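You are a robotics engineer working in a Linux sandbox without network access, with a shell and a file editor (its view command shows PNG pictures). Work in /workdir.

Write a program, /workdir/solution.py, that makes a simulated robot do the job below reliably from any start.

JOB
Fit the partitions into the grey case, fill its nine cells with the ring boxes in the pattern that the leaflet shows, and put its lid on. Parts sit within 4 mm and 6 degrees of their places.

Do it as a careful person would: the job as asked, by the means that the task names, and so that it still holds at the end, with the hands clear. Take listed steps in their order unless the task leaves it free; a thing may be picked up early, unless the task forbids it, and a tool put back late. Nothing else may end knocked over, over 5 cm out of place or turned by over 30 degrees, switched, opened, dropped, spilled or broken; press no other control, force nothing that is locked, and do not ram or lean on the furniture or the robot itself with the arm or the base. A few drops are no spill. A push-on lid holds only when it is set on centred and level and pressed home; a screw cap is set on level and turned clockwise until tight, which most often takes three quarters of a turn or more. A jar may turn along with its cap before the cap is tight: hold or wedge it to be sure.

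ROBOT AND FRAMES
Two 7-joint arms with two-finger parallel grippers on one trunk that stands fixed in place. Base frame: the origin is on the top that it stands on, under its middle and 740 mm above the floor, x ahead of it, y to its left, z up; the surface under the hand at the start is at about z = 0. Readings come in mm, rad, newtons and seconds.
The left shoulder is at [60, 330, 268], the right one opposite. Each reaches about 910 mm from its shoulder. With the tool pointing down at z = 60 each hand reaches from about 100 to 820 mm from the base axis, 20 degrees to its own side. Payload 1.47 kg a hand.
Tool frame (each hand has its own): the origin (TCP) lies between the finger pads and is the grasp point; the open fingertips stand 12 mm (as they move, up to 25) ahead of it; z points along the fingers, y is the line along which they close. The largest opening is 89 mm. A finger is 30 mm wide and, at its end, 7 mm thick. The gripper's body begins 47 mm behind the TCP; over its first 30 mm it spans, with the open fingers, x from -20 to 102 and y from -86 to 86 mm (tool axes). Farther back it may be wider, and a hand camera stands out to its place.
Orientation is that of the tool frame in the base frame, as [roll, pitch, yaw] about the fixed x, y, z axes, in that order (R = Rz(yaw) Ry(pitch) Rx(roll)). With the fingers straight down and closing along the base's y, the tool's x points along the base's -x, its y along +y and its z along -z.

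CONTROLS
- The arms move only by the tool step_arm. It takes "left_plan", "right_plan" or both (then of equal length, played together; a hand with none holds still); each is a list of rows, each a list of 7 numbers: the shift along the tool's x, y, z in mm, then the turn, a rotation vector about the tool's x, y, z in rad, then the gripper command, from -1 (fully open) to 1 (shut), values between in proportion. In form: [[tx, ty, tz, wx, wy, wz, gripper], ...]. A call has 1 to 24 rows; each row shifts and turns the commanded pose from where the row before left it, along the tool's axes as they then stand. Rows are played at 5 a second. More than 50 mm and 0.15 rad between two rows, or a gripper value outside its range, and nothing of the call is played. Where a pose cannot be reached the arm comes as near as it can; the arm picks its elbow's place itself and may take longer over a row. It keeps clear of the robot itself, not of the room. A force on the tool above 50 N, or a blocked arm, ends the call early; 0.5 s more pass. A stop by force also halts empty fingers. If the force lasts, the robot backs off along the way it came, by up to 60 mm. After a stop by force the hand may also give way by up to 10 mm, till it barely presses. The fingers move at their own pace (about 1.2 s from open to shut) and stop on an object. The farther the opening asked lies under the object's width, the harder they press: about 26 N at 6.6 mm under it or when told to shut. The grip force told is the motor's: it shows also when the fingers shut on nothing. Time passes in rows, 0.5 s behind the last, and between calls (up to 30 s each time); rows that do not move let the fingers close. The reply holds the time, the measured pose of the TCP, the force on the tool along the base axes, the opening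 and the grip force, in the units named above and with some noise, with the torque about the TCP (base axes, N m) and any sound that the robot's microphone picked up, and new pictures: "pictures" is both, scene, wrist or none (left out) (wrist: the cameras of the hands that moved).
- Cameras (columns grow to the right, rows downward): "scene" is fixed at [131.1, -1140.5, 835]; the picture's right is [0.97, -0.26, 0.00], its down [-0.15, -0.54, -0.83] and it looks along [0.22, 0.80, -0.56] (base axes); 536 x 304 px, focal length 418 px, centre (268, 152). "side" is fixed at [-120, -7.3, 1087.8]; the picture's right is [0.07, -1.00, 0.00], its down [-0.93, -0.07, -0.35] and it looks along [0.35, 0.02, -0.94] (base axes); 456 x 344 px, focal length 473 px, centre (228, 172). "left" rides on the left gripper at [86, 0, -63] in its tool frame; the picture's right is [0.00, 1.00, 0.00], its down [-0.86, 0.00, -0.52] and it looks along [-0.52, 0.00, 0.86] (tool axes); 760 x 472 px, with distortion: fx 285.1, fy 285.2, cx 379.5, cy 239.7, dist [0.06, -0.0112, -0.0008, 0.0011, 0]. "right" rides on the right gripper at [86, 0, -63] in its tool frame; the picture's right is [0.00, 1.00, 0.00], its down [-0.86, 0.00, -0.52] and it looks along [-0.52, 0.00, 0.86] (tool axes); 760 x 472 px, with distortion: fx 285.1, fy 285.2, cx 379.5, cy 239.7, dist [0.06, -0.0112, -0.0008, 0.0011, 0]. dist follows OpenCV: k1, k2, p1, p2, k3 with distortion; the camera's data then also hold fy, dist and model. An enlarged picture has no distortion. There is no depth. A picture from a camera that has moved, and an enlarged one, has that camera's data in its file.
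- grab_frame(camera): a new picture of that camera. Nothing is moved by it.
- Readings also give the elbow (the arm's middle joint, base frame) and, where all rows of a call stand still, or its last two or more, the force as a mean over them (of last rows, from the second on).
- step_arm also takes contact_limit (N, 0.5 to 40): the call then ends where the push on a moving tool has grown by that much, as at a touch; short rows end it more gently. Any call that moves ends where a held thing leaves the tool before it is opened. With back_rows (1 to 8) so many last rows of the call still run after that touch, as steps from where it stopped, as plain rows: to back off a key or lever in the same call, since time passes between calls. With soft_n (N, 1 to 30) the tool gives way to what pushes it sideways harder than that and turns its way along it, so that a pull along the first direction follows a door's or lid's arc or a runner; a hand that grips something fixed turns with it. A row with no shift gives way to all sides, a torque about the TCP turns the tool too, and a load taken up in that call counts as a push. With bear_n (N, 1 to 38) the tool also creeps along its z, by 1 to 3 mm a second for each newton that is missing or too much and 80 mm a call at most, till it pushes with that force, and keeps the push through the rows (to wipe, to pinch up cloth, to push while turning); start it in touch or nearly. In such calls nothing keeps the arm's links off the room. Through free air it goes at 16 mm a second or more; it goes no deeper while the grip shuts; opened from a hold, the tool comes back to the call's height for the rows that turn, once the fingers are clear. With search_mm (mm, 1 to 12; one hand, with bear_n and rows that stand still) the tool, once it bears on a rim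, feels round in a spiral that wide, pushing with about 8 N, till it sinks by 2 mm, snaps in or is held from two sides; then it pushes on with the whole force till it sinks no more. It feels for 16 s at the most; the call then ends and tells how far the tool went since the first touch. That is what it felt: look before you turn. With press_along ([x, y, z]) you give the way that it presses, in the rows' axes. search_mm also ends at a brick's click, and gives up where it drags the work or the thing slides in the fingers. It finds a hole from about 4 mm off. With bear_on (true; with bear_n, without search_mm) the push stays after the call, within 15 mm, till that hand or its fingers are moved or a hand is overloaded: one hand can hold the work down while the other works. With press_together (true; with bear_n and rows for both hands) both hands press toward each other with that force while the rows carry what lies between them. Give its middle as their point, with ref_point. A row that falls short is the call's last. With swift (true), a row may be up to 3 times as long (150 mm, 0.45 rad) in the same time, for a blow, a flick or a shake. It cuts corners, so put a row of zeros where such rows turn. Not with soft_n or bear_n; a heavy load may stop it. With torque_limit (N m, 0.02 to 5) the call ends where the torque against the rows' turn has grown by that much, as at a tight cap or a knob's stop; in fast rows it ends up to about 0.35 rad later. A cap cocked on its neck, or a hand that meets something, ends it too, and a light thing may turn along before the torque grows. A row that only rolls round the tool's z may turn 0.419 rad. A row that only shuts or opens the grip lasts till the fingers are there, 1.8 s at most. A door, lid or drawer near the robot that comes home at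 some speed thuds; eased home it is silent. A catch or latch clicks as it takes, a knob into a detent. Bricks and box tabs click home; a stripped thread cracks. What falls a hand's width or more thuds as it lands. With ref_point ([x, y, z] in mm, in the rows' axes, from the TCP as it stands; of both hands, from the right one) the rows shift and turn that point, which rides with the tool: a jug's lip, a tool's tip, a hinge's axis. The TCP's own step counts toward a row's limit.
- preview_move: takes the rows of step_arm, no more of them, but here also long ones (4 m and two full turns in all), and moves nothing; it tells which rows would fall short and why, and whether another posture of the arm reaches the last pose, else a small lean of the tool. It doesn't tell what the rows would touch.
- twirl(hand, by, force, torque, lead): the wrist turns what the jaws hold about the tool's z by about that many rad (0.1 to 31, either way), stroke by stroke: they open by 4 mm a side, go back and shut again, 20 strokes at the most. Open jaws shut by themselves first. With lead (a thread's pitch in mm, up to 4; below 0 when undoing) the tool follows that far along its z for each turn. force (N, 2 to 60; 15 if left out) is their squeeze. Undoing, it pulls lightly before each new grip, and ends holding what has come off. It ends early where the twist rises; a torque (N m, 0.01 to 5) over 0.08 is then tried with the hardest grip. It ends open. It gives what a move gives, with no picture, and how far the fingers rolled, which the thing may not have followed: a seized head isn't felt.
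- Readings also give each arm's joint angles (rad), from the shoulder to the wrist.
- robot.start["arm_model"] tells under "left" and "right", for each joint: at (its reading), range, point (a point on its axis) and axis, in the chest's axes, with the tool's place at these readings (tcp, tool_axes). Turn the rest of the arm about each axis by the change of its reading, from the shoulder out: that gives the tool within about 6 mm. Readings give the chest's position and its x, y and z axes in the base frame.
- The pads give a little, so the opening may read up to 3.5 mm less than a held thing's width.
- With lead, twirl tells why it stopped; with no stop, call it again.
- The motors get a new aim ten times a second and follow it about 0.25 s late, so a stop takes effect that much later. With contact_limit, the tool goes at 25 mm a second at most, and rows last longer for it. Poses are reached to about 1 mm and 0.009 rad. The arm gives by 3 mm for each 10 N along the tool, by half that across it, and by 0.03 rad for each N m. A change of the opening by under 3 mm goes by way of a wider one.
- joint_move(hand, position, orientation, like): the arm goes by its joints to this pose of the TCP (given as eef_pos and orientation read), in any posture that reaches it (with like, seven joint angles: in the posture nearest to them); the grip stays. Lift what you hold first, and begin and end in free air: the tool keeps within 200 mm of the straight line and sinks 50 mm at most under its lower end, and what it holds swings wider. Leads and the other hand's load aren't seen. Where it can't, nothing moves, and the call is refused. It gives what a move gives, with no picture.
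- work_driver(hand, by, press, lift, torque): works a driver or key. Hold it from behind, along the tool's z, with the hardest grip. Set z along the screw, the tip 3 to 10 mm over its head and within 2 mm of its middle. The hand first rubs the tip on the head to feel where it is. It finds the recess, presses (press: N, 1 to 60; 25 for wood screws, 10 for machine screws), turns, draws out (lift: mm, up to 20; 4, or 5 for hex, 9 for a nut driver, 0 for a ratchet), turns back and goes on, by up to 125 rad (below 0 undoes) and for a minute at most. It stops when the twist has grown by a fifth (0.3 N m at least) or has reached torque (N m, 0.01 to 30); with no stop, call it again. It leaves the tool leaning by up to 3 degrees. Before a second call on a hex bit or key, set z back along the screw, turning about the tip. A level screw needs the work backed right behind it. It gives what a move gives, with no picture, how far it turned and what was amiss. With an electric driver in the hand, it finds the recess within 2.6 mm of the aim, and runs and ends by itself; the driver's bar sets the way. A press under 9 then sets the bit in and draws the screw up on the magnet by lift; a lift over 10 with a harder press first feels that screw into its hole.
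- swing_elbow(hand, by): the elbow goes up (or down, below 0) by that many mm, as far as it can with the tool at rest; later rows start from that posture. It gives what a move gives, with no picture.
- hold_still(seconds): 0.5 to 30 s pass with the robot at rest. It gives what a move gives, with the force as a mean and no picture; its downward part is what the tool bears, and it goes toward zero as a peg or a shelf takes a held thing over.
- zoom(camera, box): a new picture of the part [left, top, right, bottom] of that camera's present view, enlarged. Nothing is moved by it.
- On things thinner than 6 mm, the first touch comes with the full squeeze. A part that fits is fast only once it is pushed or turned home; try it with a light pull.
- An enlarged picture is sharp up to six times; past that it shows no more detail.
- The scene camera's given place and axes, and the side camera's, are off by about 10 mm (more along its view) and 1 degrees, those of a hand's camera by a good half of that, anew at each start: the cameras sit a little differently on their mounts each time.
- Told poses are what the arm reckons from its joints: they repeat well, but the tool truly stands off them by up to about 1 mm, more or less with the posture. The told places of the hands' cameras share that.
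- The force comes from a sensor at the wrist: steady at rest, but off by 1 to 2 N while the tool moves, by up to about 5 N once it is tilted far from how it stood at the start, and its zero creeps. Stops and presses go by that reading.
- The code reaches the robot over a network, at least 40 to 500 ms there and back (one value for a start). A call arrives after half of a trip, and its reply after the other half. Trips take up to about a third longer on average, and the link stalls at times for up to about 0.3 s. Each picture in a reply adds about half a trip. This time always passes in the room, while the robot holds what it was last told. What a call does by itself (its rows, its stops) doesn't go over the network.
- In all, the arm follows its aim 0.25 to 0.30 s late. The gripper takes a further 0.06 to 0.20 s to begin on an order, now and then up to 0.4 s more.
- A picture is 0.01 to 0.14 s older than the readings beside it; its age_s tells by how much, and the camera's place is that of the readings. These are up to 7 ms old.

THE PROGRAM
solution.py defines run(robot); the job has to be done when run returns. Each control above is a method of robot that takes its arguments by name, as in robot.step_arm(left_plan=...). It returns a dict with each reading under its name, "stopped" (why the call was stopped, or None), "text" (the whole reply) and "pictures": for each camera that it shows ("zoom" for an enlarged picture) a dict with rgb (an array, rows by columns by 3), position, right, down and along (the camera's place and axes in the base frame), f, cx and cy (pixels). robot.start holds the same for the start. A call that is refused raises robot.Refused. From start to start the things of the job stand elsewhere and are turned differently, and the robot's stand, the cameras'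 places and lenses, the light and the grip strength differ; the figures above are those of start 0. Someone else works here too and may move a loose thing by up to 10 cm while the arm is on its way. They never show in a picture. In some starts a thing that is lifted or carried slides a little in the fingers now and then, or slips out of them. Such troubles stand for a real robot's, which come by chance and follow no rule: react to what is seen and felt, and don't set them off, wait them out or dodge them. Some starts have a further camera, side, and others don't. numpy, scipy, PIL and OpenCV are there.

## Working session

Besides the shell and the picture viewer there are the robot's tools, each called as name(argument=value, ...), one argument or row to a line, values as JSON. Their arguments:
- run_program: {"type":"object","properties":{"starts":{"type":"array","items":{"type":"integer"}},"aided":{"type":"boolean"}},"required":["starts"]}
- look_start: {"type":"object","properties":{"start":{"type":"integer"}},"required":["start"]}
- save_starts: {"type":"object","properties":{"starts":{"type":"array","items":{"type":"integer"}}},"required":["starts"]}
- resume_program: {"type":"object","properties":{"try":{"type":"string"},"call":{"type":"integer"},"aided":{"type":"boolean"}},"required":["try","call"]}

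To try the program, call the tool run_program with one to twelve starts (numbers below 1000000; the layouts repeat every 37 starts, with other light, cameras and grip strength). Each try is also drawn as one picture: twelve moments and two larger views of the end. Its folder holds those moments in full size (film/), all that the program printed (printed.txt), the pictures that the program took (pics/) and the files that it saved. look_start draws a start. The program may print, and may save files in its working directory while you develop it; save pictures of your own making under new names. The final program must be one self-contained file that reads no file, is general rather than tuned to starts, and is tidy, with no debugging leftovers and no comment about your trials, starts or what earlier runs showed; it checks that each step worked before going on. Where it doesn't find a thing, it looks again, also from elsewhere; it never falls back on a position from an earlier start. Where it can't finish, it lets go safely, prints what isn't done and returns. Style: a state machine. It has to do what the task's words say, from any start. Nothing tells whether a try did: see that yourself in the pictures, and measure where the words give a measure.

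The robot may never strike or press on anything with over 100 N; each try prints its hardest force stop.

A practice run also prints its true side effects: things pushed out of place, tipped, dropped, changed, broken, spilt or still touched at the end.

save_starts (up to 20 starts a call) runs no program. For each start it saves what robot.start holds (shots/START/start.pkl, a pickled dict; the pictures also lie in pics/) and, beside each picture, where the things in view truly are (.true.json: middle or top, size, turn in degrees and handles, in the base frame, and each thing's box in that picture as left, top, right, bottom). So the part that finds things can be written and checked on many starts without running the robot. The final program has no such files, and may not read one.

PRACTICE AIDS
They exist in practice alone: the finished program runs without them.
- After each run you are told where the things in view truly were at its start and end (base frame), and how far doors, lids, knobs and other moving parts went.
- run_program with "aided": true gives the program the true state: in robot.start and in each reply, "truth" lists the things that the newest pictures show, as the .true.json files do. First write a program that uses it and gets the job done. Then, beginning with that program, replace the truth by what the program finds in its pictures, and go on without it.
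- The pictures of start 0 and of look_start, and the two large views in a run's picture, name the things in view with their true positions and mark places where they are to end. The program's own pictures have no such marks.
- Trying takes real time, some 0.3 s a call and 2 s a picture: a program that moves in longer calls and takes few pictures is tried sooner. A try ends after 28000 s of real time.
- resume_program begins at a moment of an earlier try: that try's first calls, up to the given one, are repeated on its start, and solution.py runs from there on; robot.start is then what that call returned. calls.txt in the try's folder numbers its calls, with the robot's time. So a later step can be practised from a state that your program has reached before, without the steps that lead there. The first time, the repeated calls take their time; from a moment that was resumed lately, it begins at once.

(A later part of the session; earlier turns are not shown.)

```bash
            return cost + 6 * abs(lean), joints
    return math.inf, None
'''
open('src/f_plan.py','w').write(s)
s=open('src/e_parts.py').read()
s=s.replace("self.local, self.width, self.opening, self.cost = local, width, width + 2 * play, cost","self.local, self.width, self.cost = local, width, cost\n        self.opening, self.release = width + 2 * play, width + 7")
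open('src/e_parts.py','w').write(s)

s=open('src/i_see.py').read()
a=s.index('def find_leaflets')
s=s[:a]+'''def find_leaflet(view, far_wall):
    """The foot of the leaflet's stand, as (score, pose): bare table in front and at both sides, paper behind."""
    sheet = sheet_under([view], 4.0)
    pale, bare = sheet.layers([view], 0, signed(paper), signed(bare_table))
    half = LEAFLET_HALF_WIDTH
    patches = [(pale, 1.0, [(12, 0, 10, half)]), (pale, -0.5, [(-7, 0, 5, half)]), (bare, 0.3, [(-12, 0, 10, half)]),
               (pale, 0.3, [(8, side * (half - 12), 6, 10) for side in (1, -1)]),
               (pale, -0.3, [(6, side * (half + 16), 6, 10) for side in (1, -1)])]
    found = sheet.match(patches, np.radians(np.arange(-24, 25, 2)), 1.2, 300)
    return next((foot for foot in found if foot[1][0, 3] < far_wall - 80), (0.0, None))
'''
open('src/i_see.py','w').write(s)
E
cat > src/l_survey.py <<'E'


# ---------------------------------------------------------------- looking over the table

def resting(view, place, half, level):
    """The pose of a part whose top was measured, put right by knowing that it stands level at that height."""
    if abs(place[2, 3] - level) > 4 + np.linalg.norm(place[:3, 3] - view.eye) / 50 or tilt_of(place) > 0.07:
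        return place
    return levelled(pose(place_on_level(view, place @ pose(UP * half[2]), level + half[2]), place[:3, :3]), level)


def partition_level(view, table, place):
    """How high a partition's middle is: it stands in the case, in the wooden rack or on the table."""
    if table.in_case(place[:3, 3]):
        return CASE_FLOOR + HALF["long"][2]
    beside = apply(levelled(place, RACK_BED), [[(x, y, 0) for x in range(-60, 61, 10)] for y in (-14, -7, 7, 14)])
    colours, clear = view.sample(beside)
    return HALF["long"][2] + RACK_BED * bool((share(colours, "wood") * clear).mean(1).max() > 0.4)


def parts_in(view, table, centre, half, kinds):
    """The parts of those kinds that stand within a square on the table."""
    centre, found = centre * (1, 1, 0), []
    if "box" in kinds:
        found += find_boxes(view, Sheet(centre, half, 1.5), HALF["box"][2])
    if "lid" in kinds:
        found += find_lid(view, Sheet(centre, half + 100, 4.0), HALF["lid"][2])
    for part in found:
        part.pose = resting(view, part.pose, part.half, part.half[2] + CASE_FLOOR * table.in_case(part.pose[:3, 3]))
    if "long" in kinds or "short" in kinds:
        for part in find_partitions(view, Sheet(centre, half + 100, 1.5), RACK_BED + HALF["long"][2]):
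            level = partition_level(view, table, part.pose)
            part.pose = levelled(pose(place_on_level(view, raised(part.pose, part.half[2]), level + part.half[2]),
                                      part.pose[:3, :3]), level)
            found += [] if table.in_case(part.pose[:3, 3]) else [part]
    for part in found:
        part.seen_from = np.linalg.norm(part.pose[:3, 3] - view.eye)
    return [part for part in found if not hidden(view.eye, raised(part.pose, part.half[2])[None, :3, 3], table.leaflet_blocks())[0]]


class Survey:
    """Keeps track of where on the table a missing part could still be."""

    def __init__(self, table):
        self.table = table
        self.sheet = Sheet((400, table.case[1, 3] + 60, 20), (400, 540), 10.0)
        self.unseen = np.ones(self.sheet.points.shape[:2])
        self.promise = np.ones_like(self.unseen)
        self.coarseness = np.full_like(self.unseen, 1000.0)
        self.colours = np.zeros(self.sheet.points.shape, np.float32)

    def near(self, point, radius):
        return np.linalg.norm((self.sheet.points - point)[..., :2], axis=2) < radius

    def note(self, view):
        points = self.sheet.points
        colours, clear = view.sample(points)
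        clear &= ~hidden(view.eye, points.reshape(-1, 3), self.table.leaflet_blocks()).reshape(clear.shape)
        coarseness = np.linalg.norm(points - view.eye, axis=2) / np.maximum(view.steepness(points), 0.1)
        better = clear & (coarseness < self.coarseness)
        self.coarseness[better], self.colours[better] = coarseness[better], colours[better]
        self.unseen[clear & (coarseness < 700)] = 0

    def suspect(self, point):
        """Something was lost or moved near this point."""
        near = self.near(point, 130)
        self.unseen[near], self.promise[near], self.coarseness[near] = 6, 1, 1000
        self.unseen[self.near(point, 60)] = 30

    def next_spot(self, seat):
        """The most promising spot: one with the part's colour that no known thing explains, or one not seen yet."""
        materials = {"box": (seat.colour,), "lid": ("red",)}.get(seat.kind, ("card", "wood"))
        cells = np.concatenate([self.sheet.points, np.zeros(self.unseen.shape + (1,))], 2)[:, :, None] * (1, 1, 0, 1)
        known = self.table.things()[1:] + self.table.walls() + self.table.stands()
        hint = 25 * share(self.colours, *materials) + 1 - bare_table(self.colours)
        worth = self.unseen + hint * (self.coarseness < 1000) * (block_gap(cells, known) > 25)
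        worth *= self.promise * (block_gap(cells, self.table.walls() + self.table.stands()) > 15)
        spot = self.sheet.points[np.unravel_index(cv2.GaussianBlur(worth, (0, 0), 5).argmax(), worth.shape)]
        self.promise[self.near(spot, 110)] *= 0.03
        return spot
E
cat > src/m_job.py <<'E'


# ---------------------------------------------------------------- the job

ALL_ROUND = np.radians(np.arange(0, 360, 45))
CLEARANCE = 9.0
IN_HOLDER = np.array([3.0, 3.0, 1.5, 0.004, 0.004, 0.01])


class Job:
    """The state machine. Each state is a method that gives the next one; after a Trouble, recover takes over."""

    def __init__(self, robot):
        readings = dict(robot.start)
        self.robot = robot
        self.arms = [Arm(robot, name, readings) for name in ("right", "left")]  # the one in use comes first
        self.table = Table()
        self.survey = None
        self.room_views = []
        self.seat, self.transfer = None, None
        self.held = None  # the pose of the part in the hand, in the tool frame
        self.shunned = []
        self.searches = 0
        self.troubles = 0

    def run(self):
        state = self.find_case
        while state is not None:
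            try:
                state = state()
            except (Trouble, self.robot.Refused) as trouble:
                print(f"{state.__name__}: {trouble}")
                self.troubles += 1
                state = self.recover if self.troubles < 40 else self.finish
                if self.troubles > 43:
                    break
        left = [str(seat) for seat in self.table.seats if seat.part is None]
        print("Not done: " + "; ".join(left) if left else "The case is packed and its lid is on.")

    # ------------------------------------------------------------ what the states use

    @property
    def arm(self):
        return self.arms[0]

    def use(self, arm):
        """Gets the other arm out of the way."""
        self.arms.sort(key=lambda other: other is not arm)
        self.park(self.arms[1])

    def park(self, arm):
        if np.abs(arm.joints - arm.parking).max() > 0.3:
            self.travel(arm, arm.parking)

    def travel(self, arm, joints):
        carried = self.transfer.part if self.held is not None else None
        for retry in range(4):
            space = space_for(arm, self.arms[self.arm is arm], self.table, without=carried)
            way = space.route(arm.joints, joints, retry) or []
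            try:
                for leg in [leg for a, b in zip([arm.joints] + way, way) for leg in arm.legs(a, b)]:
                    if not arm.joint_move(leg):
                        raise Trouble(f"the {arm.name} arm was stopped on its way")
                    if np.abs(arm.joints - leg).max() > 0.5:
                        break
            except self.robot.Refused:
                continue
            if apart(arm.pose, arm.chain.tool(joints))[0] < 10:
                return
        raise Trouble(f"no way was found for the {arm.name} arm")

    def look(self):
        return View(self.robot.grab_frame(camera=self.arm.name)["pictures"][self.arm.name], self.arm)

    def look_from_above(self, point, heights=(240, 170, 320), arms=None):
        """A view of the point by the arm that gets there more easily; None if neither does."""
        for height in heights:
            options = [(*viewpoint(arm, other, self.table, point, height, ALL_ROUND), arm)
                       for arm, other in itertools.permutations(self.arms) if arm in (arms or self.calibrated)]
            cost, joints, arm = min(options, key=lambda option: option[0] + 2 * (option[2] is not self.arm))
            if joints is not None:
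                self.use(arm)
                self.travel(arm, joints)
                return self.look()
        return None

    @property
    def calibrated(self):
        return [arm for arm in self.arms if arm.calibrated]

    def note_room(self, views):
        """Finds the walls and the leaflet; views of a calibrated camera count for more."""
        self.room_views += views
        doubt = [0 if view.arm.calibrated else 1 for view in self.room_views]
        self.table.reach = np.max([table_reach(view) - 20 * less for view, less in zip(self.room_views, doubt)], 0)
        feet = [(*find_leaflet(view, self.table.reach[0]), less) for view, less in zip(self.room_views, doubt)]
        self.table.leaflet = max(feet, key=lambda foot: foot[0] * (1 - 0.15 * foot[2]))[1]

    def note_parts(self, view, kinds=tuple(HALF)):
        self.survey.note(view)
        self.table.reach = np.maximum(self.table.reach, table_reach(view))
        return self.table.note(parts_in(view, self.table, view.eye, min(520, 1.5 * view.eye[2]), kinds))

    def note_case(self, view, blocks=()):
        """Measures the case anew where enough of its rim shows."""
        tall = [block for part in self.table.parts if part.kind == "box" for block in part.blocks]
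        fit = Fit([view], case_edges, self.table.case, IN_HOLDER, (7, 3, 2), tall + list(blocks))
        if fit.quality(25) > 0.6:
            self.table.set_case(levelled(fit.pose @ pose(UP * CASE_RIM), 0))
        return fit.quality(25) > 0.6

    def measure(self, view, part, near=True):
        """The pose of a part that should stand where it was last seen, or None."""
        if part.kind == "box":
            found = [box for box in find_boxes(view, Sheet(part.pose[:3, 3] * (1, 1, 0), 35, 1.5), part.pose[2, 3])
                     if box.colour == part.colour and apart(box.pose, part.pose)[0] < 25]
            if not found:
                return None
            place = resting(view, found[0].pose, part.half, part.half[2] + CASE_FLOOR * self.table.in_case(part.pose[:3, 3]))
        elif part.kind == "lid":
            place = fit_lid(view, part.pose, (5, 5, 5, 0.03, 0.03, 0.03))
            place = None if place is None else resting(view, place, part.half, part.half[2])
        else:
            place = fit_partition(view, part.kind, part.pose, (4, 3, 0, 0, 0, 0.02))
        return None if place is None else turned_like(place, part.pose)

    def measure_held(self, view):
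        """The pose of the part in the hand: it can have slid along the pads and turned between them."""
        part, expected = self.transfer.part, view.tool @ self.held
        closing = np.abs(view.tool[:3, 1] @ expected[:3, :3]) > 0.7
        loose = np.r_[np.where(closing, 1.0, 4.0), np.where(closing, 0.06, 0.012)]
        if part.kind == "box":
            return fit_held_box(view, part.colour, expected, loose)
        if part.kind == "lid":
            return fit_lid(view, expected, loose)
        return fit_partition(view, part.kind, expected, (4, 1, 0, 0, 0, 0.015))

    def check_grip(self):
        if abs(self.arm.width - self.transfer.grasp.width + 0.5) > min(4.0, 0.6 * self.transfer.grasp.width):
            raise Trouble(f"the {self.transfer.part} is not between the fingers")

    def shun(self):
        self.shunned.append((self.arm, self.transfer.origin @ self.transfer.grasp.local))

    def goal(self):
        """Where the part in the hand is to go, by the newest measure of the case."""
        return turned_like(self.table.case @ self.seat.local, self.transfer.goal)

    def tool_for(self, place):
        return place @ inverse(self.held)

    def lower(self, *places, limit):
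        """Takes the held part through the poses and on till it is felt to stand; tells how high above the last it is."""
        self.arm.glide(*map(self.tool_for, places), self.tool_for(raised(places[-1], -5)), step=4, contact_limit=limit)
        self.check_grip()
        return (self.arm.pose @ self.held)[2, 3] - places[-1][2, 3]

    def let_go(self):
        arm, transfer = self.arm, self.transfer
        if self.held is not None:
            transfer.part.pose = arm.pose @ self.held
        self.held, arm.load = None, arm.load[:0]
        arm.grip(transfer.grasp.release)
        arm.glide(raised(arm.aim, 60), step=15)

    def in_place(self, seat, place):
        off = inverse(self.table.case @ seat.local) @ turned_like(place, self.table.case @ seat.local)
        slack = 1.0 if seat.tries < 3 else 1.3
        return (np.linalg.norm(off[:2, 3]) < 2.9 * slack and abs(off[2, 3]) < 3.0 * slack
                and abs(yaw_of(off)) < 0.075 * slack and tilt_of(off) < (0.07 if seat.kind == "box" else 0.025) * slack)

    # ------------------------------------------------------------ states: getting to know the table

    def find_case(self):
        views = [View(self.robot.start["pictures"][arm.name], arm) for arm in self.arms]
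        self.note_room(views)
        fit = find_case(views)
        for x, y in ((330, 0), (330, 300), (330, -250), (330, 520), (520, 150), (150, 150)):
            if fit is None:
                view = self.look_from_above(np.array([x, y, 0.0]), (360, 420), self.arms)
                if view is not None:
                    self.note_room([view])
                    fit = find_case([view])
        if fit is None:
            print("The case was not found.")
            return self.finish
        self.table.set_case(fit.start)
        self.survey = Survey(self.table)
        return self.calibrate

    def calibrate(self):
        """Each camera looks at the case from several sides to learn how it truly sits on its hand."""
        for arm in [arm for arm in self.arms if not arm.calibrated]:
            middle = self.table.case[:3, 3] + UP * CASE_RIM
            views, fits = [], []
            for yaw, aside, height in ((0, -85, 260), (0, 85, 260), (math.pi / 2, 0, 235), (-math.pi / 2, 0, 235)):
                other = self.arms[self.arm is arm]
                cost, joints = viewpoint(arm, other, self.table, middle, height, yaw + np.array([0, -0.35, 0.35]), aside)
                if joints is not None:
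                    self.use(arm)
                    self.travel(arm, joints)
                    views.append(self.look())
                    fits += [fit for fit in [find_case(views[-1:])] if fit is not None]
            if len(fits) >= 3 - (self.troubles > 2):
                joint = calibrate(fits)
                arm.calibrated = joint.quality(150) > 0.7
                if arm.calibrated:
                    self.table.set_case(joint.pose)
                    self.note_room(views[:2])
                    for view in views:
                        self.note_parts(view)
                else:
                    arm.mount_error = np.zeros(6)
        if not self.calibrated:
            raise Trouble("no camera got enough views of the case")
        return self.choose

    def search(self):
        self.searches += 1
        view = self.look_from_above(self.survey.next_spot(self.seat))
        if view is not None:
            self.note_parts(view)
        return self.choose

    # ------------------------------------------------------------ states: one part

    def choose(self):
        """Plans the next part of the leaflet's first unfinished step."""
        open_seats = [seat for seat in self.table.seats if seat.part is None]
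        if not open_seats:
            return self.finish
        step = [seat for seat in open_seats if seat.step == open_seats[0].step]
        for self.seat in sorted(step, key=lambda seat: seat.tries // 3):
            self.transfer = None
            loose = [part for part in self.table.parts if self.seat.takes(part) and not self.table.seat_of(part)]
            goal = self.table.case @ self.seat.local
            for part in [part for part in loose if apart(part.pose, goal)[0] < 28] or loose:
                limit = self.transfer.cost if self.transfer else math.inf
                self.transfer = best_transfer(self.arms, self.table, part, both_ways(goal), self.shunned, limit) or self.transfer
            if self.transfer and self.seat.tries < 9:
                return self.inspect if self.seat.kind == "lid" else self.approach
            if len(loose) < sum(seat.takes(self.seat) for seat in open_seats) and self.searches < 16:
                return self.search
        return self.finish

    def inspect(self):
        """Before the lid goes on: are all nine boxes still in their places?"""
        self.use(self.transfer.arm)
        unchecked = [seat for seat in self.table.seats if seat.kind == "box"]
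        for height in (170, 230):
            view = self.look_from_above(self.table.case[:3, 3] + UP * CASE_RIM, (height, 290), [self.arm]) if unchecked else None
            if view is not None:
                self.note_case(view)
                for seat in list(unchecked):
                    place = self.measure(view, seat.part)
                    if place is not None:
                        unchecked.remove(seat)
                        seat.part.pose = place
                        seat.part = seat.part if self.in_place(seat, place) else None
        for seat in unchecked:
            self.survey.suspect(seat.part.pose[:3, 3])
            self.table.forget(seat.part)
        return self.approach if all(seat.part for seat in self.table.seats if seat.kind != "lid") else self.choose

    def approach(self):
        """Goes over the part and makes sure of where it and its neighbours stand."""
        transfer, part = self.transfer, self.transfer.part
        self.use(transfer.arm)
        if abs(self.arm.opening - transfer.grasp.opening) > 0.5:
            self.arm.grip(transfer.grasp.opening)
        self.travel(self.arm, transfer.over_part)
        view = self.look()
        place = self.measure(view, part)
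        seen = self.note_parts(view, ("box", part.kind) if place is None else ("box",))
        if place is None:
            if part not in seen:
                self.survey.suspect(part.pose[:3, 3])
                self.table.forget(part)
            self.seat.tries += 1
            raise Trouble(f"the {part} is not where it was")
        part.pose, part.seen_from = place, np.linalg.norm(place[:3, 3] - view.eye)
        distance, angle = apart(place, transfer.origin)
        pick, grasp = place @ transfer.grasp.local, transfer.grasp
        if distance > 10 or angle > 0.15 or finger_gap(pick, (grasp.opening, grasp.width), self.table.things(part)) < 0.5:
            return self.choose
        return self.reach

    def reach(self):
        """Lowers the open fingers round the part, and looks whether it is still there."""
        arm, part = self.arm, self.transfer.part
        self.seat.tries += 1
        pick = part.pose @ self.transfer.grasp.local
        if not arm.glide(raised(pick, 40), pick, step=10, contact_limit=6):
            if not arm.readings["stopped"]:
                self.shun()
            raise Trouble(f"the fingers did not get down to the {part}")
        view = self.look()
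        place = fit_held_box(view, part.colour, part.pose, (3, 3, 0, 0, 0, 0.05)) if part.kind == "box" else self.measure(view, part)
        if place is None and self.seat.tries < 3 or place is not None and not np.allclose(apart(place, part.pose), 0, atol=(3.5, 0.1)):
            raise Trouble(f"the {part} is no longer between the fingers")
        part.pose = part.pose if place is None else place
        return self.grasp

    def grasp(self):
        arm, transfer = self.arm, self.transfer
        arm.grip(0)
        self.check_grip()
        transfer.origin = transfer.part.pose
        self.held = squared(inverse(arm.pose) @ transfer.part.pose, transfer.grasp)
        arm.load = moved_balls(self.held, block_balls(transfer.part.half))
        lifted = arm.glide(raised(arm.aim, 62), step=10, contact_limit=15)
        self.check_grip()
        if not lifted:
            self.shun()
            raise Trouble(f"the {transfer.part} did not come up freely")
        return self.carry

    def carry(self):
        self.travel(self.arm, self.transfer.over_goal)
        self.check_grip()
        return self.line_up

    def line_up(self):
        """Holds the part just over its place and measures both in one picture, till they are in line."""
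        part = self.transfer.part
        height = {"box": 43, "lid": 25}.get(part.kind, CASE_RIM - CASE_FLOOR) + CLEARANCE
        for _ in range(3):
            hover = self.tool_for(raised(self.goal(), height))
            if not self.arm.glide(hover, step=10, contact_limit=6):
                self.check_grip()
                self.shun()
                raise Trouble(f"the {part} could not be brought over its place")
            view = self.look()
            place = self.measure_held(view)
            if place is not None:
                self.held = inverse(view.tool) @ place
            part.pose = view.tool @ self.held
            if part.kind != "lid":
                self.note_case(view, part.blocks)
            if np.allclose(apart(self.tool_for(raised(self.goal(), height)), hover), 0, atol=(5, 0.06)):
                break
        return {"box": self.set_box, "lid": self.set_lid}.get(part.kind, self.set_partition)

    def set_partition(self):
        """One end goes in first, clear of its wall; pushed toward that wall, the other end clears its own."""
        half, goal = self.transfer.part.half, self.goal()
        low_end = 1 if self.seat.tries % 2 else -1

        def entry(along, height, slope):
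            return goal @ pose((low_end * along, 0, height - half[2]), rot((0, low_end * slope / half[0], 0))) @ pose(UP * half[2])

        rim = CASE_RIM - CASE_FLOOR
        gap = self.lower(entry(-1.4, rim + CLEARANCE, 4.5), entry(-1.4, rim - 1, 4.5), entry(0.7, rim - 1, 4.5),
                         entry(0.7, rim - 7, 0), entry(0, rim - 10, 0), goal, limit=8)
        for along in (0, 1.5, -1.5):
            if 3 < gap < rim - 6:
                gap = self.lower(entry(along, gap + 1, 0), entry(along, gap - 6, 0), goal, limit=10)
        if gap >= rim - 6:
            return self.try_again
        return self.release

    def set_box(self):
        return self.release if self.lower(raised(self.goal(), 30), self.goal(), limit=5) < 6 else self.try_again

    def set_lid(self):
        return self.release if self.lower(raised(self.goal(), 18), self.goal(), limit=16) < 3 else self.try_again

    def try_again(self):
        """The part stopped short of its place: up again, still held, for a new look."""
        self.seat.tries += 1
        if self.seat.tries % 4 == 0:
            raise Trouble(f"the {self.transfer.part} does not go into its place")
        self.arm.glide(raised(self.arm.aim, 20), step=10)
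        return self.line_up

    def release(self):
        self.let_go()
        return self.verify

    def verify(self):
        """Looks whether the part sits in its place; if not, it is taken up again from where it is."""
        part, goal = self.transfer.part, self.goal()
        part.pose = goal
        if part.kind in ("long", "short"):
            aside = (self.table.case[:3, 3] - goal[:3, 3]) * (1, 1, 0)
            self.arm.glide(shifted(self.arm.aim, 60 * aside / np.linalg.norm(aside)), step=20)
        view = self.look()
        if part.kind != "lid":
            self.note_case(view)
        place = self.measure(view, part) if part.kind in ("box", "lid") else fit_seated_partition(view, part.kind, self.goal())
        if place is None:
            self.survey.suspect(goal[:3, 3])
            self.table.forget(part)
            raise Trouble(f"the {part} is not to be seen in its place")
        part.pose = place
        if not self.in_place(self.seat, place):
            raise Trouble(f"the {part} does not sit right")
        self.seat.part, self.searches = part, 0
        return self.choose

    # ------------------------------------------------------------ states: trouble, and the end

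    def recover(self):
        """Frees the hand: a part that is still held goes back to where it was taken from."""
        if self.survey is None or not self.calibrated:
            return self.calibrate if self.survey else self.find_case
        arm, transfer = self.arm, self.transfer
        if self.held is not None and arm.width < 0.4 * transfer.grasp.width:
            self.survey.suspect(arm.pose[:3, 3])
            if np.linalg.norm((arm.pose @ self.held - transfer.origin)[:2, 3]) > 15:
                self.table.forget(transfer.part)
            transfer.part.pose, self.held, arm.load = transfer.origin, None, arm.load[:0]
        if self.held is not None:
            self.put_back()
        elif arm.pose[2, 3] < 100:
            if transfer is not None and arm.opening < transfer.grasp.width:
                arm.grip(transfer.grasp.opening)
            arm.glide(raised(arm.aim, 125 - arm.pose[2, 3]), step=15)
        return self.choose

    def put_back(self):
        arm, transfer = self.arm, self.transfer
        if np.linalg.norm((arm.pose @ self.held - transfer.origin)[:2, 3]) > 15:
            arm.glide(raised(arm.aim, max(5, 115 - arm.pose[2, 3])), step=10)
            self.travel(arm, transfer.over_part)
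        self.lower(raised(transfer.origin, min(40, (arm.pose @ self.held - transfer.origin)[2, 3])), transfer.origin, limit=5)
        self.let_go()

    def finish(self):
        if self.held is not None:
            if self.troubles > 41:
                self.lower(levelled(self.arm.pose @ self.held, self.transfer.part.half[2]), limit=5)
                self.let_go()
            else:
                self.put_back()
        for arm in self.arms:
            self.park(arm)
        return None


def run(robot):
    Job(robot).run()
E
python3 - <<'E'
s=open('/workdir/src/k_flat.py').read()
s=s.replace('''def card_lines(''','''def fit_seated_partition(view, kind, seat):
    """The pose of a partition in its slots, seen from the side; either end may have stayed up on the rim."""
    half = HALF[kind]
    slope = math.asin((CASE_RIM - CASE_FLOOR) / (2 * half[0]))
    starts = [seat @ pose(UP * half[0] * abs(math.sin(angle)), rot((0, angle, 0))) for angle in (0, slope, -slope)]
    fits = [Fit([view], functools.partial(outline, half, any_card), start, (1, 0.5, 3, 0, 0.03, 0.003), (6, 3)) for start in starts]
    best = max(fits, key=lambda fit: fit.quality(30))
    return best.pose if best.quality(30) > 0.5 else None


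def card_lines(''')
s=s.replace('''def find_lid(view''','''def fit_lid(view, start, loose, reaches=(20, 12, 6, 3, 2)):
    fit = Fit([view], lambda eye: lid_top(), start, loose, reaches)
    return fit.pose if fit.quality(150) > 0.6 else None


def find_lid(view''')
s=s.replace('''        fit = Fit([view], lambda eye: lid_top(), raised(place, level), (8, 8, 5, 0.02, 0.02, 0.06), (10, 6, 3, 2))
        if fit.quality(150) > 0.6:
            return [Part("lid", fit.pose)]
''','''        place = fit_lid(view, raised(place, level), (8, 8, 5, 0.02, 0.02, 0.06), (10, 6, 3, 2))
        if place is not None:
            return [Part("lid", place)]
''')
open('/workdir/src/k_flat.py','w').write(s)
s=open('/workdir/src/e_parts.py').read()
s=s.replace('''def pinch(''','''    def squared(self, held):
        """A part's pose in the tool frame once the shut fingers have centred it and turned it square to them."""
        meant = inverse(self.local)
        return pose(held[:3, 3] * (1, 0, 1), rot(rotvec(held[:3, :3] @ meant[:3, :3].T) * (0, 1, 0)) @ meant[:3, :3])


def pinch(''').replace("width + 7\n\n\n    def squared","width + 7\n\n    def squared")
s=s.replace('''    def takes(self, part):
''','''    def takes(self, part):
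''')
open('/workdir/src/e_parts.py','w').write(s)
s=open('/workdir/src/m_job.py').read()
s=s.replace("squared(inverse(arm.pose) @ transfer.part.pose, transfer.grasp)","transfer.grasp.squared(inverse(arm.pose) @ transfer.part.pose)")
open('/workdir/src/m_job.py','w').write(s)
E
grep -n "squared" -B4 -A6 src/e_parts.py
```

```text
66-    def __init__(self, local, width, play, cost):
67-        self.local, self.width, self.cost = local, width, cost
68-        self.opening, self.release = width + 2 * play, width + 7
69-
70:    def squared(self, held):
71-        """A part's pose in the tool frame once the shut fingers have centred it and turned it square to them."""
72-        meant = inverse(self.local)
73-        return pose(held[:3, 3] * (1, 0, 1), rot(rotvec(held[:3, :3] @ meant[:3, :3].T) * (0, 1, 0)) @ meant[:3, :3])
74-
75-
76-def pinch(yaw, lean, along, lowest, width):
```

```bash
cd /workdir; ls -la . src; wc -l src/*.py
```

```text
.:
total 188
drwxr-xr-x  8 agent agent  4096 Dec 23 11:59 .
drwxr-xr-x 22 root  root   4096 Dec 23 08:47 ..
-rw-r--r--  1 agent agent  2457 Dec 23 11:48 dev.py
-rw-r--r--  1 agent agent   937 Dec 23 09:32 e1.py
-rw-r--r--  1 agent agent  1880 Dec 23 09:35 e2.py
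-rw-r--r--  1 agent agent  2308 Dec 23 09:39 e3.py
-rw-r--r--  1 agent agent  1395 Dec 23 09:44 e4.py
-rw-r--r--  1 agent agent  1988 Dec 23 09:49 e5.py
-rw-r--r--  1 agent agent  8613 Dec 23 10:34 e6.py
-rw-r--r--  1 agent agent  1435 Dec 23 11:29 e7.py
-rwxr-xr-x  1 agent agent    41 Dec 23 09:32 mk.sh
-rwxr-xr-x  1 agent agent    87 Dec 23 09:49 mk2.sh
-rwxr-xr-x  1 agent agent   104 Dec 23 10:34 mk3.sh
-rw-r--r--  1 agent agent   476 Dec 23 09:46 mont.py
drwxr-xr-x  2 agent agent  4096 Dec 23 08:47 pics
drwxr-xr-x 16 agent agent  4096 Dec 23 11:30 runs
drwxr-xr-x 39 agent agent  4096 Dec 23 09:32 shots
-rw-r--r--  1 agent agent 30576 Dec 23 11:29 solution.py
drwxr-xr-x  2 agent agent  4096 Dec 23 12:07 src
drwxr-xr-x  3 agent agent  4096 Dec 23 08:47 start0
-rw-r--r--  1 agent agent   988 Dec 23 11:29 t_a.py
-rw-r--r--  1 agent agent  1670 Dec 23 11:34 t_b.py
-rw-r--r--  1 agent agent   938 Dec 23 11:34 t_b2.py
-rw-r--r--  1 agent agent  1773 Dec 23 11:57 t_box.py
-rw-r--r--  1 agent agent   630 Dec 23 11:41 t_c.py
-rw-r--r--  1 agent agent   869 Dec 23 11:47 t_cal.py
-rw-r--r--  1 agent agent   260 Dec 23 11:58 t_d.py
-rw-r--r--  1 agent agent  1220 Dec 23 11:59 t_e.py
-rw-r--r--  1 agent agent   558 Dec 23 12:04 t_f.py
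-rw-r--r--  1 agent agent  2017 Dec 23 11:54 t_flat.py
-rw-r--r--  1 agent agent   735 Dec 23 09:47 t_ik.py
-rw-r--r--  1 agent agent  1364 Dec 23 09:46 t_m2.py
-rw-r--r--  1 agent agent  2375 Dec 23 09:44 t_meas.py
-rw-r--r--  1 agent agent  2047 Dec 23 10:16 t_plan.py
-rw-r--r--  1 agent agent  1421 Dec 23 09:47 t_sk.py
drwxr-xr-x  2 agent agent  4096 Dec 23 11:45 tmp
-rw-r--r--  1 agent agent  1989 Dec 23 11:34 tools.py
-rw-r--r--  1 agent agent  1494 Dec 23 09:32 xlib.py

src:
total 128
drwxr-xr-x 2 agent agent  4096 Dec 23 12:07 .
drwxr-xr-x 8 agent agent  4096 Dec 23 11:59 ..
-rw-r--r-- 1 agent agent  3032 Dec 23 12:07 a_geom.py
-rw-r--r-- 1 agent agent  5098 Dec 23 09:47 b_kin.py
-rw-r--r-- 1 agent agent  8934 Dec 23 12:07 c_room.py
-rw-r--r-- 1 agent agent  3926 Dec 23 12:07 d_arm.py
-rw-r--r-- 1 agent agent  9198 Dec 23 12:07 e_parts.py
-rw-r--r-- 1 agent agent  4761 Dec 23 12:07 f_plan.py
-rw-r--r-- 1 agent agent  8087 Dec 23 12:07 g_view.py
-rw-r--r-- 1 agent agent  8202 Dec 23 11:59 h_fit.py
-rw-r--r-- 1 agent agent  3812 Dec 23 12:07 i_see.py
-rw-r--r-- 1 agent agent  4127 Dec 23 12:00 j_boxes.py
-rw-r--r-- 1 agent agent  5456 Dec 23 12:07 k_flat.py
-rw-r--r-- 1 agent agent  4426 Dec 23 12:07 l_survey.py
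-rw-r--r-- 1 agent agent 21160 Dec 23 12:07 m_job.py
  107 src/a_geom.py
   94 src/b_kin.py
  164 src/c_room.py
   91 src/d_arm.py
  191 src/e_parts.py
   99 src/f_plan.py
  153 src/g_view.py
  155 src/h_fit.py
   77 src/i_see.py
   78 src/j_boxes.py
   98 src/k_flat.py
   80 src/l_survey.py
  442 src/m_job.py
 1829 total
```

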